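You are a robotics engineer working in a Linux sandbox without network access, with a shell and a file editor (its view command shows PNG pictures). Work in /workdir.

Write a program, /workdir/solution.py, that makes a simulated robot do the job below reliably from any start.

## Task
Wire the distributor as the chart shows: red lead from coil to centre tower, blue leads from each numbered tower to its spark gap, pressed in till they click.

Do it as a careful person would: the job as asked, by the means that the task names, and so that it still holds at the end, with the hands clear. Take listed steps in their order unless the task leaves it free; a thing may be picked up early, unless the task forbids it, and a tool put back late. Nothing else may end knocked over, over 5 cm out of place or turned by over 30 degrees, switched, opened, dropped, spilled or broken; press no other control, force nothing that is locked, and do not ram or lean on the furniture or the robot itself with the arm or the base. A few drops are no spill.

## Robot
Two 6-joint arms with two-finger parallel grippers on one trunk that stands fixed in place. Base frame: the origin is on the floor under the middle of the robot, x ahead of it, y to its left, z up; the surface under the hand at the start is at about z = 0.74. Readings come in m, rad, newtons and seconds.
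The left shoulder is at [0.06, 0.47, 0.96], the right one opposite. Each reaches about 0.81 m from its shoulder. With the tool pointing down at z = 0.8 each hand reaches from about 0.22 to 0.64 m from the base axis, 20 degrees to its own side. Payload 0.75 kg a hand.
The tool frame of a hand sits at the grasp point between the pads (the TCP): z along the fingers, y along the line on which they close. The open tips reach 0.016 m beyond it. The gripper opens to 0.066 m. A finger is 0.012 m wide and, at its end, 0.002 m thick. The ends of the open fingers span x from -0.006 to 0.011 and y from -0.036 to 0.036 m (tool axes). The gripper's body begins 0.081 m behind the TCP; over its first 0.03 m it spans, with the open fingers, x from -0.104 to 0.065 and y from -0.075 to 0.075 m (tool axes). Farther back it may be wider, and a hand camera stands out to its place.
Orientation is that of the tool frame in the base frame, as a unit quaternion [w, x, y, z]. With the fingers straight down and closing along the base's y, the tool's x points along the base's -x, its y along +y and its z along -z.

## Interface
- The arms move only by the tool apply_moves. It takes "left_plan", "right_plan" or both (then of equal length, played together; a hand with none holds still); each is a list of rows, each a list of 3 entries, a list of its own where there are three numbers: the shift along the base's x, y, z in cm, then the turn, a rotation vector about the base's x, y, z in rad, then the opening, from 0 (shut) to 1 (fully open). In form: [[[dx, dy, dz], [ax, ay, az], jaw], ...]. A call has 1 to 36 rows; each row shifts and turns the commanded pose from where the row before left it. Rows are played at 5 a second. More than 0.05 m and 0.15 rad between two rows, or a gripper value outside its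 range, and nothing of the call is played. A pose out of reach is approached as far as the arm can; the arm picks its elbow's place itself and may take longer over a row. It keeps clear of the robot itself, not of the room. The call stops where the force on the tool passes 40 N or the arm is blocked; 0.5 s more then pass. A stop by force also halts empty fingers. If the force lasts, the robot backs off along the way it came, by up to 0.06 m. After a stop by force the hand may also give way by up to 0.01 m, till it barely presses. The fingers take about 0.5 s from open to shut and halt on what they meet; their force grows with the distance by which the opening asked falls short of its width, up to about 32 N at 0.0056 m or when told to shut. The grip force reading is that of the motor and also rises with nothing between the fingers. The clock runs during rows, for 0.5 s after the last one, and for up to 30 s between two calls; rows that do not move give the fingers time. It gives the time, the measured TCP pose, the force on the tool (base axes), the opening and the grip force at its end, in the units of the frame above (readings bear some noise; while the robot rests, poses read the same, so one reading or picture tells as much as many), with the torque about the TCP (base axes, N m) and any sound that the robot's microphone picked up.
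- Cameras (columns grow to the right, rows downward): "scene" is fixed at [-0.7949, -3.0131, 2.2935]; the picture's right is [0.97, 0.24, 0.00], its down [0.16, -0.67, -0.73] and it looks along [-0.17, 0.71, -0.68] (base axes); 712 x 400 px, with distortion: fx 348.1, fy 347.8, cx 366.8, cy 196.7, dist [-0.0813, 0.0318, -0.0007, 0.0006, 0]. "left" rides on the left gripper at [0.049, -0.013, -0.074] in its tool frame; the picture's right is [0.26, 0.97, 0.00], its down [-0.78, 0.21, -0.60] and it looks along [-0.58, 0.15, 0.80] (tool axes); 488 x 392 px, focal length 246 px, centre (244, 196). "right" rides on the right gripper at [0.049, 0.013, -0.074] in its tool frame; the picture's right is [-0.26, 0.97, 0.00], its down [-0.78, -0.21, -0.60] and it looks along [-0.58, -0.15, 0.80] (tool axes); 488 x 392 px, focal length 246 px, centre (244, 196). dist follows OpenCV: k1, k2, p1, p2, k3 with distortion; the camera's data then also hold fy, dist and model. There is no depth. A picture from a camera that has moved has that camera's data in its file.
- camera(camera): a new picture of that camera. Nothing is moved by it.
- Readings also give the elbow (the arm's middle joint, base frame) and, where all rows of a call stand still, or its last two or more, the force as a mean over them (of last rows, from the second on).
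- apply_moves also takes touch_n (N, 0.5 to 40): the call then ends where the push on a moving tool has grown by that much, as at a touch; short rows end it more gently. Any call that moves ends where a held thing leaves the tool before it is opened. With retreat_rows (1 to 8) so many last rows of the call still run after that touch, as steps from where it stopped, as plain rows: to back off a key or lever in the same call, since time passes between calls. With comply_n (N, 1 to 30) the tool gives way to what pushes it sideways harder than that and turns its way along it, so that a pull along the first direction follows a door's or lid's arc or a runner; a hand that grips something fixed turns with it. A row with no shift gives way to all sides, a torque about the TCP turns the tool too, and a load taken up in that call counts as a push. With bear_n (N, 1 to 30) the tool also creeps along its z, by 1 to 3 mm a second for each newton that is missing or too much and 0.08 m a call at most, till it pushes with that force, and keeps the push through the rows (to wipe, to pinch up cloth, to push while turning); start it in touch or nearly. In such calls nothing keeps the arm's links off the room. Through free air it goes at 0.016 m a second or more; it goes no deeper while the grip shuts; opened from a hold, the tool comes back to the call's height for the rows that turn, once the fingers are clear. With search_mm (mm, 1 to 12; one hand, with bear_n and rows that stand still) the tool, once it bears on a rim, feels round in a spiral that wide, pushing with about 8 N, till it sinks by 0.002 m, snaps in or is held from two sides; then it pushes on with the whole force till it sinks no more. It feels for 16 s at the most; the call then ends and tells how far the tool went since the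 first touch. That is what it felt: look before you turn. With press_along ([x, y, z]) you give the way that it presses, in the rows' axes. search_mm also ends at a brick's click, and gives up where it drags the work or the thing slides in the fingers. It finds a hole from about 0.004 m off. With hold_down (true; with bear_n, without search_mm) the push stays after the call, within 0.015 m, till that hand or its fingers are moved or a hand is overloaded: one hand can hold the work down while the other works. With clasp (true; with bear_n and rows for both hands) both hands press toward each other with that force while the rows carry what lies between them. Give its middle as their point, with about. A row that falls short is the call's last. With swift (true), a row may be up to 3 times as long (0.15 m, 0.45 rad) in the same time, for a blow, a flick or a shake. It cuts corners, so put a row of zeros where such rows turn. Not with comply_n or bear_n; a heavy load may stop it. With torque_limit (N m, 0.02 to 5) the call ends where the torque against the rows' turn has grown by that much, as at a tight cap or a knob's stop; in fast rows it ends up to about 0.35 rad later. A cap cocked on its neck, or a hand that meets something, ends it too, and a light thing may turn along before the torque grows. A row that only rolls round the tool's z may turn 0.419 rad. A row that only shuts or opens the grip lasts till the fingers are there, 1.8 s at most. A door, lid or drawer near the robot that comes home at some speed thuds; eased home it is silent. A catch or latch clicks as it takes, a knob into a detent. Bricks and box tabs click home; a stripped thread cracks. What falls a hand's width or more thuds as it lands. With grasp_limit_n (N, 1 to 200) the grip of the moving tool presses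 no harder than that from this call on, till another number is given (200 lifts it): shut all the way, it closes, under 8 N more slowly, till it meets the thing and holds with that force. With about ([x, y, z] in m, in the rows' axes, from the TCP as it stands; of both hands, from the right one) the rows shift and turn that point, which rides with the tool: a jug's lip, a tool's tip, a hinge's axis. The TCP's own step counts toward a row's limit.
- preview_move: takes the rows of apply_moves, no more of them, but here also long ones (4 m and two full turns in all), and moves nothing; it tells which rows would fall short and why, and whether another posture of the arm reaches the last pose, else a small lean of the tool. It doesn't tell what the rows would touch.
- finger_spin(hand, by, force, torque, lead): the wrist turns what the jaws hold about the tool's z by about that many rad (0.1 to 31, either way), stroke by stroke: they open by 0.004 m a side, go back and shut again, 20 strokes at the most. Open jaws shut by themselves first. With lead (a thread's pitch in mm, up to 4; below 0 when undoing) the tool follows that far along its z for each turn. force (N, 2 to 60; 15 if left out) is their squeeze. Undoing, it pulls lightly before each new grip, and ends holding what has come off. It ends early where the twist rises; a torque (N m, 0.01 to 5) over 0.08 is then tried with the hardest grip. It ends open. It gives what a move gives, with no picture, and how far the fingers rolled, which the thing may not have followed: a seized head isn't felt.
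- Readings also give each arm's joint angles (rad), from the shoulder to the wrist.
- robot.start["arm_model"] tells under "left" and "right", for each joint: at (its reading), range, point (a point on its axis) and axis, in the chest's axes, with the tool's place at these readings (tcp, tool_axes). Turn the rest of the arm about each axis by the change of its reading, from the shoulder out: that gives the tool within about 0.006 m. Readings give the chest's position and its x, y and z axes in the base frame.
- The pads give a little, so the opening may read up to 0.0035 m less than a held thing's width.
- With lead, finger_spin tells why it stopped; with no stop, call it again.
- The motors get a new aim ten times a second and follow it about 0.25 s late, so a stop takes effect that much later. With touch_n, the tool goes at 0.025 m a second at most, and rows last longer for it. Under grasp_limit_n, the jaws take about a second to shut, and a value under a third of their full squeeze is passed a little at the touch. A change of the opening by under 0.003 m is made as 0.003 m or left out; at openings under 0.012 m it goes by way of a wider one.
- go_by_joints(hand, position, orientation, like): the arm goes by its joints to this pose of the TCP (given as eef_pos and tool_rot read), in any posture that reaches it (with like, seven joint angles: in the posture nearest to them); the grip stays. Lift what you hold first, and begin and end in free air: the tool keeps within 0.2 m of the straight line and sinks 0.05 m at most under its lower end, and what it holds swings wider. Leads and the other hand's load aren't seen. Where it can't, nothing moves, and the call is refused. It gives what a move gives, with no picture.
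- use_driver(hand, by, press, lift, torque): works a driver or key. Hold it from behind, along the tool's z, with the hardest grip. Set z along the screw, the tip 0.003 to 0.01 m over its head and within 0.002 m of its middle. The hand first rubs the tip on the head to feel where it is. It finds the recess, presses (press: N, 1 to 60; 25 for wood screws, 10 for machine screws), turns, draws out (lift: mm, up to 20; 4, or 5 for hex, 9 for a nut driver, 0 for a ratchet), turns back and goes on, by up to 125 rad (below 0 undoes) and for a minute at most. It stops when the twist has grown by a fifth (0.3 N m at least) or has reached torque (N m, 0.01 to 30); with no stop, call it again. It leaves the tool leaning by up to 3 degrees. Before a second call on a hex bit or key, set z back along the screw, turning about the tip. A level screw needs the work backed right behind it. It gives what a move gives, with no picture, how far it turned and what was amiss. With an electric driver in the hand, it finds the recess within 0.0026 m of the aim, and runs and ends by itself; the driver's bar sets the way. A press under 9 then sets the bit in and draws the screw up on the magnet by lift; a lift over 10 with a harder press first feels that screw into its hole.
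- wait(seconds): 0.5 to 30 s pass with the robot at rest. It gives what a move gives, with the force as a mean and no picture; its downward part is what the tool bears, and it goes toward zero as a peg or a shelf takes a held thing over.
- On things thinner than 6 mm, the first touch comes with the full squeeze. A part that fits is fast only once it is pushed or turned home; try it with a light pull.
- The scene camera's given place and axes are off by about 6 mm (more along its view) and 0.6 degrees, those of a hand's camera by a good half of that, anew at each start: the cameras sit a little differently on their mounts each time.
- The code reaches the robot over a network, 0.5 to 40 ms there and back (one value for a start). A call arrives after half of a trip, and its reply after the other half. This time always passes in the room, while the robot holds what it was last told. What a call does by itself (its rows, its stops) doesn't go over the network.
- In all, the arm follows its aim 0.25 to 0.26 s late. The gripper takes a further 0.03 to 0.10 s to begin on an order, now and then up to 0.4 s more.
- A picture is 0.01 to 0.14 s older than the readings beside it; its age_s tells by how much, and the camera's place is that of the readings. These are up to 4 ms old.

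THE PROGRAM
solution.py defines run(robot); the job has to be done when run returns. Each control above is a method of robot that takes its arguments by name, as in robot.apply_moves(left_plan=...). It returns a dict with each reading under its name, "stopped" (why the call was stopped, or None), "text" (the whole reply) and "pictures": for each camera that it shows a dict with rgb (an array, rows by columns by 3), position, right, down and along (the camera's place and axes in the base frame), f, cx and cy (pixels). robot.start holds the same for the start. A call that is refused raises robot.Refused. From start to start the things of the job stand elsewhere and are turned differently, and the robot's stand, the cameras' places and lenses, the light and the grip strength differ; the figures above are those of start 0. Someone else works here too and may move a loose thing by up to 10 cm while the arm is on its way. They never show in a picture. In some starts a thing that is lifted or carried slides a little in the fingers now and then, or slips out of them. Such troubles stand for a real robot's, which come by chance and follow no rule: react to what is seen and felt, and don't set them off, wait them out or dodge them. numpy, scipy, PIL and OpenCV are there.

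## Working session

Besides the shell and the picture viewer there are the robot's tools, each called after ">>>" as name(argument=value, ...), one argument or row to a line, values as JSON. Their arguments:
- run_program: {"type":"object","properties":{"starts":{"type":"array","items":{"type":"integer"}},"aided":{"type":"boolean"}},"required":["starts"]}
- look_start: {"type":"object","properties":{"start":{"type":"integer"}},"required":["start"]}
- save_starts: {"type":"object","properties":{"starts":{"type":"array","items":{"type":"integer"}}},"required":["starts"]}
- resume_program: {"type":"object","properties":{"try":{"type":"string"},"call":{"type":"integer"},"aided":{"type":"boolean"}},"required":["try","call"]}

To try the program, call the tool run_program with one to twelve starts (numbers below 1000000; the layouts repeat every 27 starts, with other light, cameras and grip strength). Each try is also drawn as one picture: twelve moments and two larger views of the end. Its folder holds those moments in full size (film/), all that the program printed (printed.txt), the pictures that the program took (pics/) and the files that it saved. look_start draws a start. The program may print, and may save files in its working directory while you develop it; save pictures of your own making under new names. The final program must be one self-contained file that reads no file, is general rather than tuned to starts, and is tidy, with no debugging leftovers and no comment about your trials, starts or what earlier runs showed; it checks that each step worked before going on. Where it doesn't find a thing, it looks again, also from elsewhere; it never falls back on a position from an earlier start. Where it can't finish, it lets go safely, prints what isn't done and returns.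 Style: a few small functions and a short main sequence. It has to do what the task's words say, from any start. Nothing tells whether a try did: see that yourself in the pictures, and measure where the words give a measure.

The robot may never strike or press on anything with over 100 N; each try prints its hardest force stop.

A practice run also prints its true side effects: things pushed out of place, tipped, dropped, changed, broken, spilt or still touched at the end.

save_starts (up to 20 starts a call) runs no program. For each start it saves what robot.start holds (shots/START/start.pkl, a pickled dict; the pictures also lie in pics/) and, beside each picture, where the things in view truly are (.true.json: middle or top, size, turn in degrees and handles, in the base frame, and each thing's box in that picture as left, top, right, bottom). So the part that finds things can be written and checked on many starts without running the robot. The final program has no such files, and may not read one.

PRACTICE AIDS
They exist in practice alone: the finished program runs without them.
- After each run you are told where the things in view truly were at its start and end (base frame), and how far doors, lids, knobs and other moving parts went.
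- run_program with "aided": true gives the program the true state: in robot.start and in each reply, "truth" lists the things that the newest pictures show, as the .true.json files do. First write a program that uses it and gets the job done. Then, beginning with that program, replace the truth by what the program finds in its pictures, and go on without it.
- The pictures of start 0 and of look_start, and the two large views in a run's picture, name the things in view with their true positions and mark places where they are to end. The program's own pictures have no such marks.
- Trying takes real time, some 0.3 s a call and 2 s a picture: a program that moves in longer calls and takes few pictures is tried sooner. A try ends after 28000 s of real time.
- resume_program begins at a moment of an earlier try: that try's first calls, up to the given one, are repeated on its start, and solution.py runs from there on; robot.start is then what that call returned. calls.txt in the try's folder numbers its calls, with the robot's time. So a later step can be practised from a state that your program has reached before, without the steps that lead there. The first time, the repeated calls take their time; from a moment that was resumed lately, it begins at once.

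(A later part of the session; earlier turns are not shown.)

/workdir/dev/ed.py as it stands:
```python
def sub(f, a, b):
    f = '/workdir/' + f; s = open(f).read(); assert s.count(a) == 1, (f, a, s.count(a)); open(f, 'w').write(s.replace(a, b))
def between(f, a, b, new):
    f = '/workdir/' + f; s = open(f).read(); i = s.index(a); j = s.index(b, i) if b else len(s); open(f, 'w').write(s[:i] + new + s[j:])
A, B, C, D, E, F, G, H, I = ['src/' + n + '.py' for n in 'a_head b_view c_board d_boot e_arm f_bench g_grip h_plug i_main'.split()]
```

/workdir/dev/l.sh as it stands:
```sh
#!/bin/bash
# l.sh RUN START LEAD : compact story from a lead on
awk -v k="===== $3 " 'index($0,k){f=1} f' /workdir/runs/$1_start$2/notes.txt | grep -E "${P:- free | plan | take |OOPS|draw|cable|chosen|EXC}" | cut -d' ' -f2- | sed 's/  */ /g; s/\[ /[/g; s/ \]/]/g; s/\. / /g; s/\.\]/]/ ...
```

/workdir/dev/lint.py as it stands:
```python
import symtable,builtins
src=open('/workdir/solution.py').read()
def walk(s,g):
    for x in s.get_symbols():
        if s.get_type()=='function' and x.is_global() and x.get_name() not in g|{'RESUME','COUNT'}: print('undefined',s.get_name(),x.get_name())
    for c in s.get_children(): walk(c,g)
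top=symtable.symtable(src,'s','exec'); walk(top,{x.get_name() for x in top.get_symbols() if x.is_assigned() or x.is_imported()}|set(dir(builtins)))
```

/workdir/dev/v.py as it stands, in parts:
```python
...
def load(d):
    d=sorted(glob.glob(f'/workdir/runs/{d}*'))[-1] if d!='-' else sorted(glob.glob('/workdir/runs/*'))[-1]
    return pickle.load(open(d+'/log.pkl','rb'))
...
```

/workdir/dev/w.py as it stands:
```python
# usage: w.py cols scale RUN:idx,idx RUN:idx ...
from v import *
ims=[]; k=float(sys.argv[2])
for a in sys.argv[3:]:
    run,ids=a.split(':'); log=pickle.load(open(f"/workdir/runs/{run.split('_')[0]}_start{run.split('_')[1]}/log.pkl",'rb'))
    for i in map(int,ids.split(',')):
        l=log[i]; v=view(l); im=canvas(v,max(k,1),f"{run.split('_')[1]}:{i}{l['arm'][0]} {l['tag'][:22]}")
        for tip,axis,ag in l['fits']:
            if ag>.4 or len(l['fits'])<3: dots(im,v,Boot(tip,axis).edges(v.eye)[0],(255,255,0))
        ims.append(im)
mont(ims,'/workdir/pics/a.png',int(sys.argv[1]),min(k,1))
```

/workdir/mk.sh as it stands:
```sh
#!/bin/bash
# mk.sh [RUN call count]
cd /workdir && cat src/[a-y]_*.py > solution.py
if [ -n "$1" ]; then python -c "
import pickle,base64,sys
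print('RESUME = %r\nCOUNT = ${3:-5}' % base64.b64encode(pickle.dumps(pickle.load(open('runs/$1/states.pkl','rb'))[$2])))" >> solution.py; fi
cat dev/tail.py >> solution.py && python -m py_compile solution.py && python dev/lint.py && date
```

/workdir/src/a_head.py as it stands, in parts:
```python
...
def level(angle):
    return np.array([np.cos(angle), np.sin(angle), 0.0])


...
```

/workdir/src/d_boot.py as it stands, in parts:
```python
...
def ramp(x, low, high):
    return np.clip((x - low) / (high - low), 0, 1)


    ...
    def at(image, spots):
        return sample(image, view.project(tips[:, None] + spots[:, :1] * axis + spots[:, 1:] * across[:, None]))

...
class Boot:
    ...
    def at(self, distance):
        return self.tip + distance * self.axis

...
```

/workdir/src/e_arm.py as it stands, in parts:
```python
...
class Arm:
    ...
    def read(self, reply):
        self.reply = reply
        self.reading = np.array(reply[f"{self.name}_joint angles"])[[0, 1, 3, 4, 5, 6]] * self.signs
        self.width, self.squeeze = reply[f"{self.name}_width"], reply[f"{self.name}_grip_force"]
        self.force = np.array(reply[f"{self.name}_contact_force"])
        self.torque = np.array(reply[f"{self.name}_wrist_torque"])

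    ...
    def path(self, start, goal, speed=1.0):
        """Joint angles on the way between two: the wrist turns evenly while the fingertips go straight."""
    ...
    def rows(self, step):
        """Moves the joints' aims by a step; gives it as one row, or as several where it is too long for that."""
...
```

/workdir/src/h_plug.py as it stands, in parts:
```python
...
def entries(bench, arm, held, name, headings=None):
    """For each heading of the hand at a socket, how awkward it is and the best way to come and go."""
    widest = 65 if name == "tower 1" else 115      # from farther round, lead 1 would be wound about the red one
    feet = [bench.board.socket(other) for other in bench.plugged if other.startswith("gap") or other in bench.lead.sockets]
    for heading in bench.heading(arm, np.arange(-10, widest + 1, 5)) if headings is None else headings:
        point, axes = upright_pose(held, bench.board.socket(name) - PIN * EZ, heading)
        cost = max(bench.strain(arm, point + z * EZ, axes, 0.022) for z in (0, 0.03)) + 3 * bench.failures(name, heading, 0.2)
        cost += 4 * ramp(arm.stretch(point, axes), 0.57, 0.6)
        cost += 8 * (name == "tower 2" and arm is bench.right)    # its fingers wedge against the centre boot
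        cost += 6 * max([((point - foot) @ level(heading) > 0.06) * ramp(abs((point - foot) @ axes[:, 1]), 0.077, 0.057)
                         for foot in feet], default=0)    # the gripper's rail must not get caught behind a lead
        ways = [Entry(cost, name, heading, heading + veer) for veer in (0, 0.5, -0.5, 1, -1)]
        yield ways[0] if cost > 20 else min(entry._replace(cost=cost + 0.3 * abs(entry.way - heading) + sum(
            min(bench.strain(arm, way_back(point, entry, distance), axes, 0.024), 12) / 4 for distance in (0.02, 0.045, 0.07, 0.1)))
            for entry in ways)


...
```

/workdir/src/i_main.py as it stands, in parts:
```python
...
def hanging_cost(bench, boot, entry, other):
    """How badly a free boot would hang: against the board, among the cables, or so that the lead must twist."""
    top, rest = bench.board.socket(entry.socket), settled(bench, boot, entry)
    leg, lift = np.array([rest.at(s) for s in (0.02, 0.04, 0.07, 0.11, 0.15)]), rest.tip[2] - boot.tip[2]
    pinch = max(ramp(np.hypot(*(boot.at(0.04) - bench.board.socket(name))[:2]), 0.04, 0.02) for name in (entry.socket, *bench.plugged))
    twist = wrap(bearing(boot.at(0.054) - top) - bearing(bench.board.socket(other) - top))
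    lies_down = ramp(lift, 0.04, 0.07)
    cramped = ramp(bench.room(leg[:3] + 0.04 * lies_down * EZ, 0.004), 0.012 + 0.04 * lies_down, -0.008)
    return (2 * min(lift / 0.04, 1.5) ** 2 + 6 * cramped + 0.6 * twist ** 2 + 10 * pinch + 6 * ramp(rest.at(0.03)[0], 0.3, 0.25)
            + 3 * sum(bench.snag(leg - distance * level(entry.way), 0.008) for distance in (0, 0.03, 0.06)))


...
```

```bash
cd /workdir && awk '/===== 1 3/{f=1} /===== 2 /{f=0} f' runs/050_start63/notes.txt | tail -22 | cut -c1-150; head -3 runs/050_start63/calls.txt; sed -n '283,292p' runs/050_start63/calls.txt | cut -c1-200; cd dev; python3 - <<'E'
import pickle,numpy as np
log=pickle.load(open('../runs/050_start63/log.pkl','rb'))
for i in range(80,96): print(i,log[i]['arm'],log[i]['call'],log[i]['reading'].round(2),log[i]['tag'])
E
```

```text
c258 p86   one [-0.6 -2.6 11.2] [-1.4  0.8] 195
c258 p86   off [-0.5 -2.7 11.2] [-1.3  0.7] 67 0.72
c261 p88   one [ 1.4 -1.   5. ] [-0.7  0.1] 201
c261 p88   off [ 1.4 -1.   5. ] [-0.7  0.1] 81 0.71
c262 p88 lowered
c264 p90   one [ 1.9 -0.7 -0.1] [-0.5  0.2] 191
c264 p90   off [ 2.7 -1.4  0.1] [-3.   2.4] 89 0.72
c267 p92   one [ 0.7 -0.6 -2.8] [-2.5  2.2] 189
c267 p92   off [ 0.2 -0.1 -2.8] [-1.2  1.1] 97 0.71
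c278 p92   press 1/1/0 3/7/1 6/8/2 6/4/4 10/1/5 14/1/6 14/9/8 13/10/10* 17/5/10*
c280 p94   one [ -0.6   0.3 -14.2] [ 1.2 -0.6] 187
c280 p94   off [  0.3  -0.5 -14.2] [-0.1  0.5] 87 0.65
c283 p94 !! False (stopped in row 6 (left hand): the force on the tool passed its limit at 48 N ; the commanded pose is now the measured one)
c283 p94 hooked 0 0 [-0. -0.  5.] 0.12 -47
c284 p94   out 0.01 -0.60 [-1.  1.  3.] -0.09 -50
c285 p94   out 0.03 -0.60 [-1.  0.  5.] 0.09 -54
c286 p94   out 0.05 -0.60 [-1.  1.  3.] 0.00 -55
c287 p94   out 0.08 -0.60 [-2. -0.  3.] -0.09 -50
c288 p94   out 0.10 -0.60 [-2.  0.  2.] -0.04 -51
c289 p94   out 0.12 -0.60 [-2. -1.  3.] 0.08 -51
c290 p94   out 0.14 -0.60 [-2. -0.  2.] -0.06 -46
c291 p94   out 0.16 -0.60 [-2. -1.  3.] 0.08 -47
1 1.9 s go_by_joints
2 3.2 s apply_moves
3 4.5 s apply_moves
283 494.1 s apply_moves
284 500.1 s apply_moves
285 501.4 s apply_moves
286 502.5 s apply_moves
287 503.6 s apply_moves
288 504.8 s apply_moves
289 505.9 s apply_moves
290 507.4 s apply_moves
291 508.8 s apply_moves
292 512.3 s apply_moves
80 left 245 [-0.34  0.51  2.51 -2.28  0.94  2.86] shut_on/take_loose
81 left 249 [-0.31 -0.3   2.5  -1.36  0.45  1.74] close_look/bring
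82 right 254 [ 0.87  0.58  1.43  1.05  0.4  -1.27] close_look/watch_socket
83 left 255 [-0.54  0.15  2.19 -2.32  0.29  2.5 ] close_look/pin_offset
84 right 256 [ 0.87  0.58  1.43  1.05  0.4  -1.27] close_look/pin_offset
85 left 257 [-0.54  0.15  2.19 -2.32  0.29  2.5 ] close_look/pin_offset
86 right 258 [ 0.87  0.58  1.43  1.05  0.4  -1.27] close_look/pin_offset
87 left 260 [-0.53  0.17  2.18 -2.28  0.29  2.47] close_look/pin_offset
88 right 261 [ 0.87  0.58  1.43  1.05  0.4  -1.27] close_look/pin_offset
89 left 263 [-0.53  0.18  2.18 -2.28  0.3   2.48] close_look/pin_offset
90 right 264 [ 0.87  0.58  1.43  1.05  0.4  -1.27] close_look/pin_offset
91 left 266 [-0.53  0.18  2.2  -2.31  0.3   2.5 ] close_look/pin_offset
92 right 267 [ 0.87  0.58  1.43  1.05  0.4  -1.27] close_look/pin_offset
93 left 279 [-0.54  0.2   2.17 -2.2   0.26  2.38] close_look/pin_offset
94 right 280 [ 0.87  0.58  1.43  1.05  0.4  -1.27] close_look/pin_offset
95 right 296 [ 0.82 -0.49  2.18 -0.05  1.41  0.82] boots_on_table/fetch
```

```bash
cd /workdir && for d in $(ls -d runs/0[345]*_start* | sort -V); do [ -f $d/notes.txt ] && awk -v n=${d##*runs/} '/entry tower 1/{if(s)print s; s=n" "$7" h"$9" w"$11; next} s&&/=====/{print s; s=""} s&&/stopped/{s=s" STOP"} s&&/hooked/{s=s" hk"} s&&/OOPS/{s=s" OOPS"}' $d/notes.txt; done | sed 's/_start/:/' | awk '{h=substr($3,2)+0; if (h<-36 || h>-24 || NF>4) print; else n++} END{print n, "plain"}' | cut -c1-70 | tr '\n' ';'
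```

```text
031:19 5.39 h-30 w-58 hk hk hk STOP hk STOP hk hk OOPS;034:10 6.17 h-45 w-45 STOP hk STOP hk;042:1 2.22 h-29 w-58 hk hk STOP STOP OOPS STOP STOP hk STOP hk;042:10 9.06 h-45 w-45 STOP hk hk STOP hk STOP hk STOP hk hk OOPS STOP;042:19 3.31 h-30 w-58 hk hk STOP STOP OOPS STOP STOP STOP;045:8 6.52 h-43 w-43;046:36 7.00 h-50 w-21 OOPS;050:28 3.03 h-30 w-58 hk hk;050:49 10.10 h-69 w-12 hk hk STOP hk STOP hk STOP hk STOP hk hk OOPS S;050:63 6.21 h-47 w-47 STOP hk;52 plain;
```

```bash
cd /workdir && cat > dev/stat.py <<'E'
import glob,re,sys,collections
R=collections.defaultdict(list)
for d in sorted(glob.glob('/workdir/runs/*_start*')):
    run=d.split('/')[-1]
    if int(run[:3])<int(sys.argv[1]): continue
    try: L=open(d+'/notes.txt').read().split('\n')
    except: continue
    cur=None
    for l in L:
        m=re.search(r' entry (.*) cost (\S+) h (\S+) w (\S+)',l)
        if m: cur=dict(run=run.replace('_start',':')[1:],h=int(m[3]),w=int(m[4]),c=float(m[2]),t=''); R[m[1]+(' L' if cur['h']<0 and m[1]=='tower 2' else '')].append(cur)
        elif cur:
            if '=====' in l: cur=None
            elif 'OOPS' in l: cur['t']+='X('+l.split('/plug/')[-1].split('/')[0][:5]+')'; cur=None
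            elif 'stopped' in l and 'S' not in cur['t']: cur['t']+='S'
            elif 'hooked' in l and 'h' not in cur['t']: cur['t']+='h'
for k in sorted(R):
    ok=collections.Counter((10*round(e['h']/10),round((e['w']-e['h'])/29)) for e in R[k] if not e['t'])
    print(k,len(R[k]),'ok',' '.join(f"{h}{'+'*v+'-'*-v}:{n}" for (h,v),n in sorted(ok.items())))
    print('   bad',' '.join(f"{e['run']} h{e['h']} w{e['w']} {e['t']};" for e in R[k] if e['t']))
E
python3 dev/stat.py 34
```

```text
centre tower 48 ok -30:1 -20:3 -10:3 0:7 10:34
   bad 
coil 54 ok -100:10 -90:7 -80:9 -70:2 -60:24 -30:1 10:1
   bad 
gap 1 47 ok -70:1 -60:6 -40:14 -30:12 -20--:1 -20:7 -10:2 0:2 10:2
   bad 
gap 2 47 ok 0:1 10++:1 20:1 30:4 30+:2 40:22 50:1 60:2 70:2 80:7 100:4
   bad 
gap 3 44 ok 30:1 40:6 60:2 70:7 80:21 90:6 110:1
   bad 
gap 4 42 ok 20:1 30:2 40:1 50:1 60:2 80:5 90:2 100:7 110:5 120:15
   bad 50:28 h95 w95 X(push_);
tower 1 48 ok -40:1 -30-:7 -30:30 -30+:1 -20:1
   bad 34:10 h-45 w-45 Sh; 42:1 h-29 w-58 hSX(c323 ); 42:10 h-45 w-45 ShX(withd); 42:19 h-30 w-58 hSX(c454 ); 46:36 h-50 w-21 X(bring); 50:28 h-30 w-58 h; 50:49 h-69 w-12 hSX(withd); 50:63 h-47 w-47 Sh;
tower 2 6 ok 60:1 70:1 80:1
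   bad 34:6 h83 w83 X(push_); 46:53 h83 w83 X(push_); 50:60 h80 w80 SX(push_);
tower 2 L 43 ok -70:2 -60:30 -50:5 -40:3
   bad 34:6 h-65 w-65 X(push_); 45:11 h-54 w-54 X(push_); 46:38 h-57 w-57 hX(withd);
tower 3 44 ok 60+:1 70:2 80:15 90:3 100:23
   bad 
tower 4 41 ok 80+:1 90+:3 100:24 100+:2 110:7
   bad 42:19 h100 w100 X(push_); 42:22 h100 w100 h; 46:45 h101 w101 hX(withd); 46:53 h105 w105 SX(push_);
```

```bash
cd /workdir && python3 - <<'E'
import sys; sys.path.insert(0,'dev')
import os; os.chdir('dev')
from ed import *
sub(H,'''    widest = 65 if name == "tower 1" else 115      # from farther round, lead 1 would be wound about the red one
''','''    widest, veers = (30, [0]) if name == "tower 1" else (115, [0, 0.5, -0.5, 1, -1])    # the red lead is in the way at tower 1
''')
sub(H,"for veer in (0, 0.5, -0.5, 1, -1)]","for veer in veers]")
E
awk '{p=substr($2,2)+0} p>=124 && p<=133' runs/050_start29/notes.txt | grep -v "seen\|refound" | cut -c1-170 | head -14; echo; awk '{p=substr($2,2)+0} p>=119 && p<=126' runs/050_start34/notes.txt | grep -v "seen\|refound" | cut -c1-170 | head -12; echo;  W=100 N=14 P=' free | plan | take |OOPS|draw|cable|chosen|EXC|entry|hook|face' dev/l.sh 050 49 2; cd dev; python3 w.py 3 1 050_29:128,130,131 050_34:118,122,125
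```

```text
c365 p124   one [ -1.   -1.  -14.3] [1.  1.7] 406
c365 p124   off [ -0.5  -0.8 -14.3] [-0.1  1. ] 133 0.63
c371 p124 ===== 2 5 640.40
c376 p126 take l [-51. -91.  77.] [0.24 0.16 0.96] cost 16.41 h -31 -0.13 30 28 ((34.00 20.00 91.00) (49.00 20.00 139.00))
c387 p130 pivot 30 0.57 0.57
c387 p130 held [0.5 0.3 8.6] [-0.858  0.099 -0.504] 15.70
c387 p130 face 124 11 0.00
c388 p130 !! False (stopped in row 8 (left hand): the held thing left the tool; the commanded pose is now the measured one)
c388 p130 OOPS the left arm did not get through its move (stopped in row 8  second_end/plug/bring/face_lead/travel/follow/command
c388 p130   at [-100.  -52.  106.] [ 0.787 -0.233 -0.572] [-1.4  0.5  1.9  1.4  0.8 -2.4] [ 0.5  0.2 -1.5] [-0.01  0.05 -0.05]
c390 p131 observed
c404 p131 ===== 2 5 703.40

c357 p119 ((blue [ 0.285 -0.396] -29 0.00 1 0 0.06) (blue [ 0.306 -0.358] -29 0.00 -1 0 0.06) (blue [ 0.291 -0.113] -6 0.00 -1 0 0.49) (blue [ 0.268 -0.205] -12 0.07 -1 0
c357 p119 chosen blue [ 0.268 -0.205  0.747] 38
c366 p122 held [ 1.6 -1.9 10.2] [-0.789  0.003 -0.615] 15.10
c369 p122 !! False (heard: thud stopped in row 8 (right hand): the held thing left the tool; the commanded pose is now the measured one)
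c369 p122 OOPS the right arm did not get through its move (stopped in row 8 fetch/lift_lead/travel/follow/command
c369 p122   at [-119. -292.  188.] [-0.64   0.152 -0.753] [0.6 0.4 1.6 0.5 1.7 0.7] [-0.1  0.1 -2.1] [ 0.05 -0.07 -0.06]
c375 p122 ===== 2 4 665.50
c381 p125 ((blue [ 0.284 -0.395] -29 0.00 1 0 0.12) (blue [ 0.305 -0.358] -29 0.00 -1 0 0.12) (blue [ 0.29  -0.114] -6 0.00 -1 0 0.43) (blue [ 0.285 -0.154] -7 0.00 1 0 0
c381 p125 chosen blue [ 0.305 -0.358  0.747] 38

p114 !! left arm stop fetch/use/travel;p115 hooked 0 0 [1 12 11] -.89 -91;p115 hooked .01 0 [4 15 10] -.89 -96;p115 hooked .01 0 [4 13 8] -.40 -102;p118 ch [.312 -.173 .746] 22;p128 free [-69 31 -139] [.23 .31 .92];p128 plan gap 2 5 $12.84 [-135 -0 29] [.2 .33 .92];p129 entry gap 2 $.23 h 5 w 5;p174 !! free boot for the tower 2 can't be found 2nd;p204 !! free boot for the tower 2 can't be found 2nd;p234 !! free boot for the tower 2 can't be found 2nd;p238 take l [-116 -4 29] [.18 .26 .95] $7.35 h -2 -.18 22 28;p241 !!re is no room for the left hand 2nd/take_loose/need_room;p246 take l [-113 -1 26] [.03 .33 .94] $9.15 h 3 -.05 30 28;
```

View /workdir/pics/a.png

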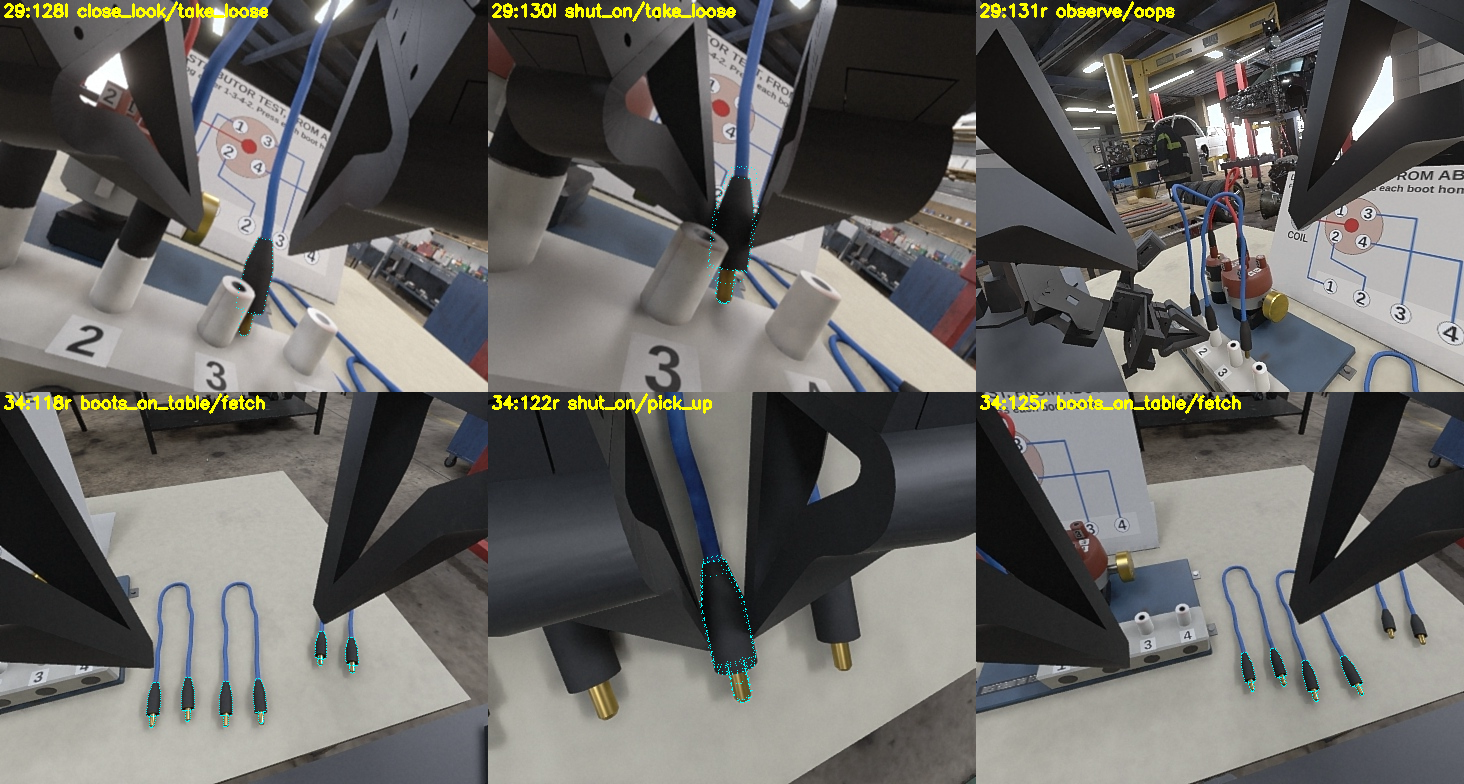

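```bash
cd /workdir && awk '{p=substr($2,2)+0} p>=144 && p<=155 || p>=234&&p<=238' runs/050_start49/notes.txt | grep "seen" | cut -c1-130; sed -n 300,330p src/g_grip.py; cd dev; python3 w.py 3 1 050_49:145,146,147,148,149,238
```

```text
c445 p145 seen () pairs ()
c447 p146 seen () pairs ()
c449 p147 seen () pairs ()
c451 p148 seen () pairs ()
c454 p149 seen () pairs ()
c457 p150 seen ((0.85 0.55) (1.03 0.56) (0.62 0.54)) pairs ()
c459 p151 seen ((1.23 0.47) (0.72 0.39)) pairs (0.21 -0.71 -0.85)
c461 p152 seen () pairs (0.21 -0.71 -0.85)
c463 p153 seen () pairs (0.21 -0.71 -0.85)
c466 p154 seen () pairs (0.21 -0.71 -0.85)
c468 p155 seen () pairs ()
c661 p234 seen () pairs (-3.77 -4.87)
c670 p235 seen () pairs ()
c672 p236 seen () pairs ()
c674 p237 seen ((1.60 0.73)) pairs ()
c676 p238 seen ((0.91 0.24)) pairs (1.89)
    """Draws a lead sideways out from under the chart by its outer boot, while the other hand holds the chart."""
    pick_up(bench, arm, boot, TILTS[0], bench.lying)
    (point, axes), loop = arm.pose(), arm.place(arm.held.at(LOOP_AT))
    with chart_held(bench, bench.other(arm)) as way:
        note('chart way', way)
        spins = [turn(EZ * share * wrap(bearing(way) - bearing(point - loop))) for share in (0, 1 / 3, 2 / 3, 1)]
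        arc = [(loop + spin @ (point - loop) + 0.01 * EZ, spin @ axes) for spin in spins]
        gained = 0
        with suppress(Trouble):
            for pose in arc:
                arm.go(*pose, 0.6, 0.03)
            gained = tug(arm, *arc[-1], way)
        for point, axes in arc[:0:-1]:
            with suppress(Trouble):
                arm.go(point + gained * way, axes, 0.6, 0.03)
        arm.release(0.03)
    arm.go(*bench.nearly(arm, arm.pose()[0] + 0.12 * EZ, axes), 1, 0.03)
    bench.park(bench.other(arm))
    bench.park(arm)


# ---------------------------------------------------------------- boots that hang or lean anywhere

def loose_boots_in(bench, view, centre, radius, colour, known):
    """What one view shows of boots near a point, other than those known."""
    ahead = level(bearing(centre - view.eye))
    sight, across, count = unit(centre - view.eye), np.cross(EZ, ahead), int(radius / 0.003)
    middles = grid(centre, (sight * 0.025, count // 9), (across * 0.003, count), (np.cross(sight, across) * 0.003, count))
    middles = middles[(np.linalg.norm(middles - centre, axis=1) < radius) & (middles[:, 2] > TABLE - 0.01)]
    axes = [unit(axis + slant * sight) for axis in fan(across, sight, 9 * DEG, 20) for slant in (0, -0.8)]
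    guesses = [guess for guess in best_boots(view, middles, axes, 0.1, 24)
```

View /workdir/pics/a.png

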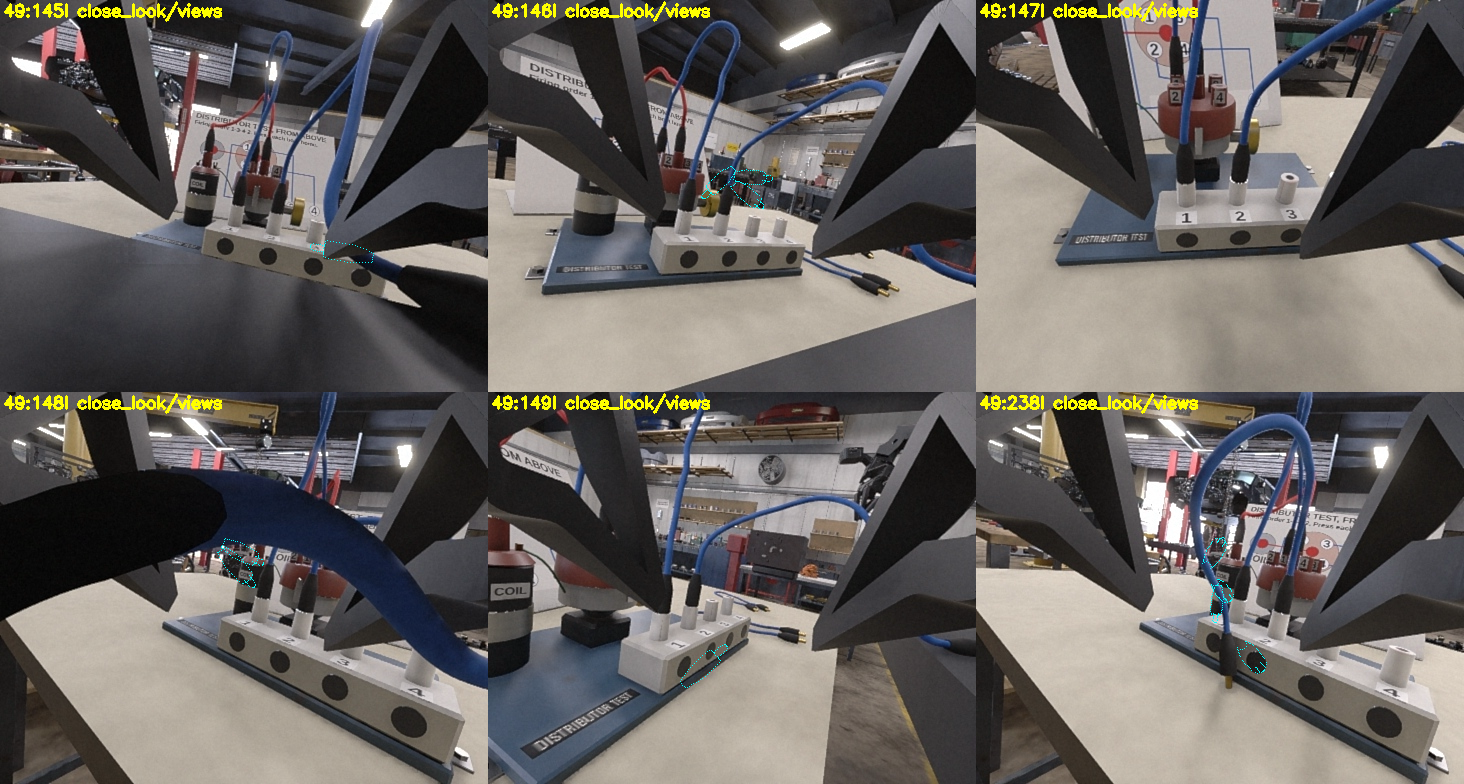

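```bash
cd /workdir && cat > dev/stat2.py <<'E'
import glob,re,sys,numpy as np
num=lambda s:[float(x) for x in re.findall(r'-?\d+\.?\d*',s)]
n=0; rows=[]
for d in sorted(glob.glob('/workdir/runs/*_start*')):
    run=d.split('/')[-1]
    if int(run[:3])<34: continue
    try: L=open(d+'/notes.txt').read().split('\n')
    except: continue
    cur=None; lead=None
    for l in L:
        w=l.split()
        if len(w)<3: continue
        if w[2]=='=====':
            if w[3]!=lead: cur=None
            lead=w[3]
        if w[2]=='free' and 'unseen' not in l: cur=dict(run=run.replace('_start',':')[1:],lead=lead,f=num(l.split('free')[1])[:3],t='',take=None); rows.append(cur)
        elif cur:
            if w[2]=='plan': cur['plan']=' '.join(w[3:6]); cur['cost']=num(l.split('cost')[1])[0]; cur['exp']=num(l.split('cost')[1])[1:4]
            if w[2]=='take' and not cur['take']: cur['take']=num(l.split('take')[1])[:3]
            if w[2]=='draw': cur['t']+='D'
            if w[2]=='OOPS':
                if 'awkward' in l: rows.pop(); cur=None
                else: cur['t']+='X'
print(len(rows))
for r in rows:
    if 'exp' not in r: continue
    miss=np.linalg.norm(np.subtract(r['take'],r['exp'])) if r['take'] else -1
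    if r['f'][0]<-35 or r['t'] or miss>70: print(r['run'],'L'+r['lead'],[int(x) for x in r['f']],r['plan'],round(r['cost']),'miss',round(miss),r['t'])
E
python3 dev/stat2.py
```

```text
251
34:1 L2 [-12, -72, -87] gap 2 65 20 miss 98 
34:1 L4 [-2, -46, -18] gap 4 105 3 miss 178 DXXXXXDXX
34:10 L2 [-7, 63, -82] gap 2 80 11 miss 34 X
34:15 L0 [-41, 46, -48] coil 11 cost 4 miss 27 
34:18 L4 [-49, 90, -203] gap 4 115 18 miss 19 
34:19 L1 [-18, -26, -152] gap 1 5 26 miss -1 XXXXXXXXX
34:2 L2 [-106, -78, -72] gap 2 95 12 miss 94 XDXXXDXXXXDX
34:6 L2 [27, -54, -182] gap 2 25 12 miss 8 XXDXXXXDXDXX
42:1 L1 [-4, 76, -116] gap 1 -14 10 miss 13 X
42:1 L2 [-44, 56, -145] gap 2 26 17 miss 13 XXDXX
42:10 L1 [-9, 58, -79] gap 1 -60 7 miss 8 X
42:19 L1 [37, 15, -11] gap 1 10 5 miss 19 X
42:19 L4 [11, -69, -91] gap 4 105 4 miss 15 X
42:3 L2 [-2, 73, -91] gap 2 101 15 miss 8 X
45:11 L2 [-1, -72, -98] gap 2 41 12 miss 51 XDXDXXXXXDX
45:12 L4 [15, 10, 5] gap 4 91 18 miss 13 X
45:9 L4 [-14, 59, -154] gap 4 75 25 miss 17 XXDX
46:33 L4 [89, -130, -233] gap 4 75 7 miss -1 XXXXXXXX
46:36 L1 [-6, 65, -86] gap 1 -30 9 miss 6 X
46:36 L4 [-10, 67, -153] gap 4 85 26 miss 15 XDXDXXX
46:38 L2 [13, -67, -90] gap 2 41 12 miss 44 XX
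46:45 L4 [25, 6, -47] gap 4 116 16 miss 8 X
46:53 L2 [-4, -70, -90] gap 2 45 13 miss 48 X
46:53 L4 [10, -71, -87] gap 4 105 4 miss 17 X
50:28 L2 [-45, 60, -143] gap 2 30 16 miss 15 
50:28 L4 [19, -65, -89] gap 4 95 4 miss 86 X
50:29 L2 [20, -63, -81] gap 2 45 12 miss 37 X
50:30 L2 [-5, 70, -80] gap 2 96 17 miss 9 X
50:49 L1 [1, 68, -94] gap 1 -30 10 miss 12 X
50:49 L2 [-69, 31, -139] gap 2 5 13 miss 19 XXXX
50:60 L2 [13, -66, -84] gap 2 45 12 miss 24 X
50:60 L3 [-18, -45, -96] gap 3 110 5 miss 48 XDX
50:60 L4 [43, -4, -128] gap 4 30 17 miss 109 X
50:63 L4 [-98, 69, -243] gap 4 115 11 miss 38 
```

```bash
cd /workdir && python3 - <<'E'
import sys; sys.path.insert(0,'dev')
import os; os.chdir('dev')
from ed import *
sub(H.replace('h_plug','i_main'),'''    """How badly a free boot would hang: against the board, among the cables, or so that the lead must twist."""''','''    """How badly a free boot would hang: against the board, among the cables, behind the hand, or so that the lead must twist."""''')
sub(I,'''6 * ramp(rest.at(0.03)[0], 0.3, 0.25)
''','''6 * ramp(rest.at(0.03)[0], 0.3, 0.25)
            + 8 * ramp((top - boot.at(0.027)) @ level(entry.heading), 0.045, 0.07)
''')
E
./mk.sh; df -h /workdir | tail -1
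```

```text
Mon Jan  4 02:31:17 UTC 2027
/dev/vda        252G  6.0G   76G   8% /
```

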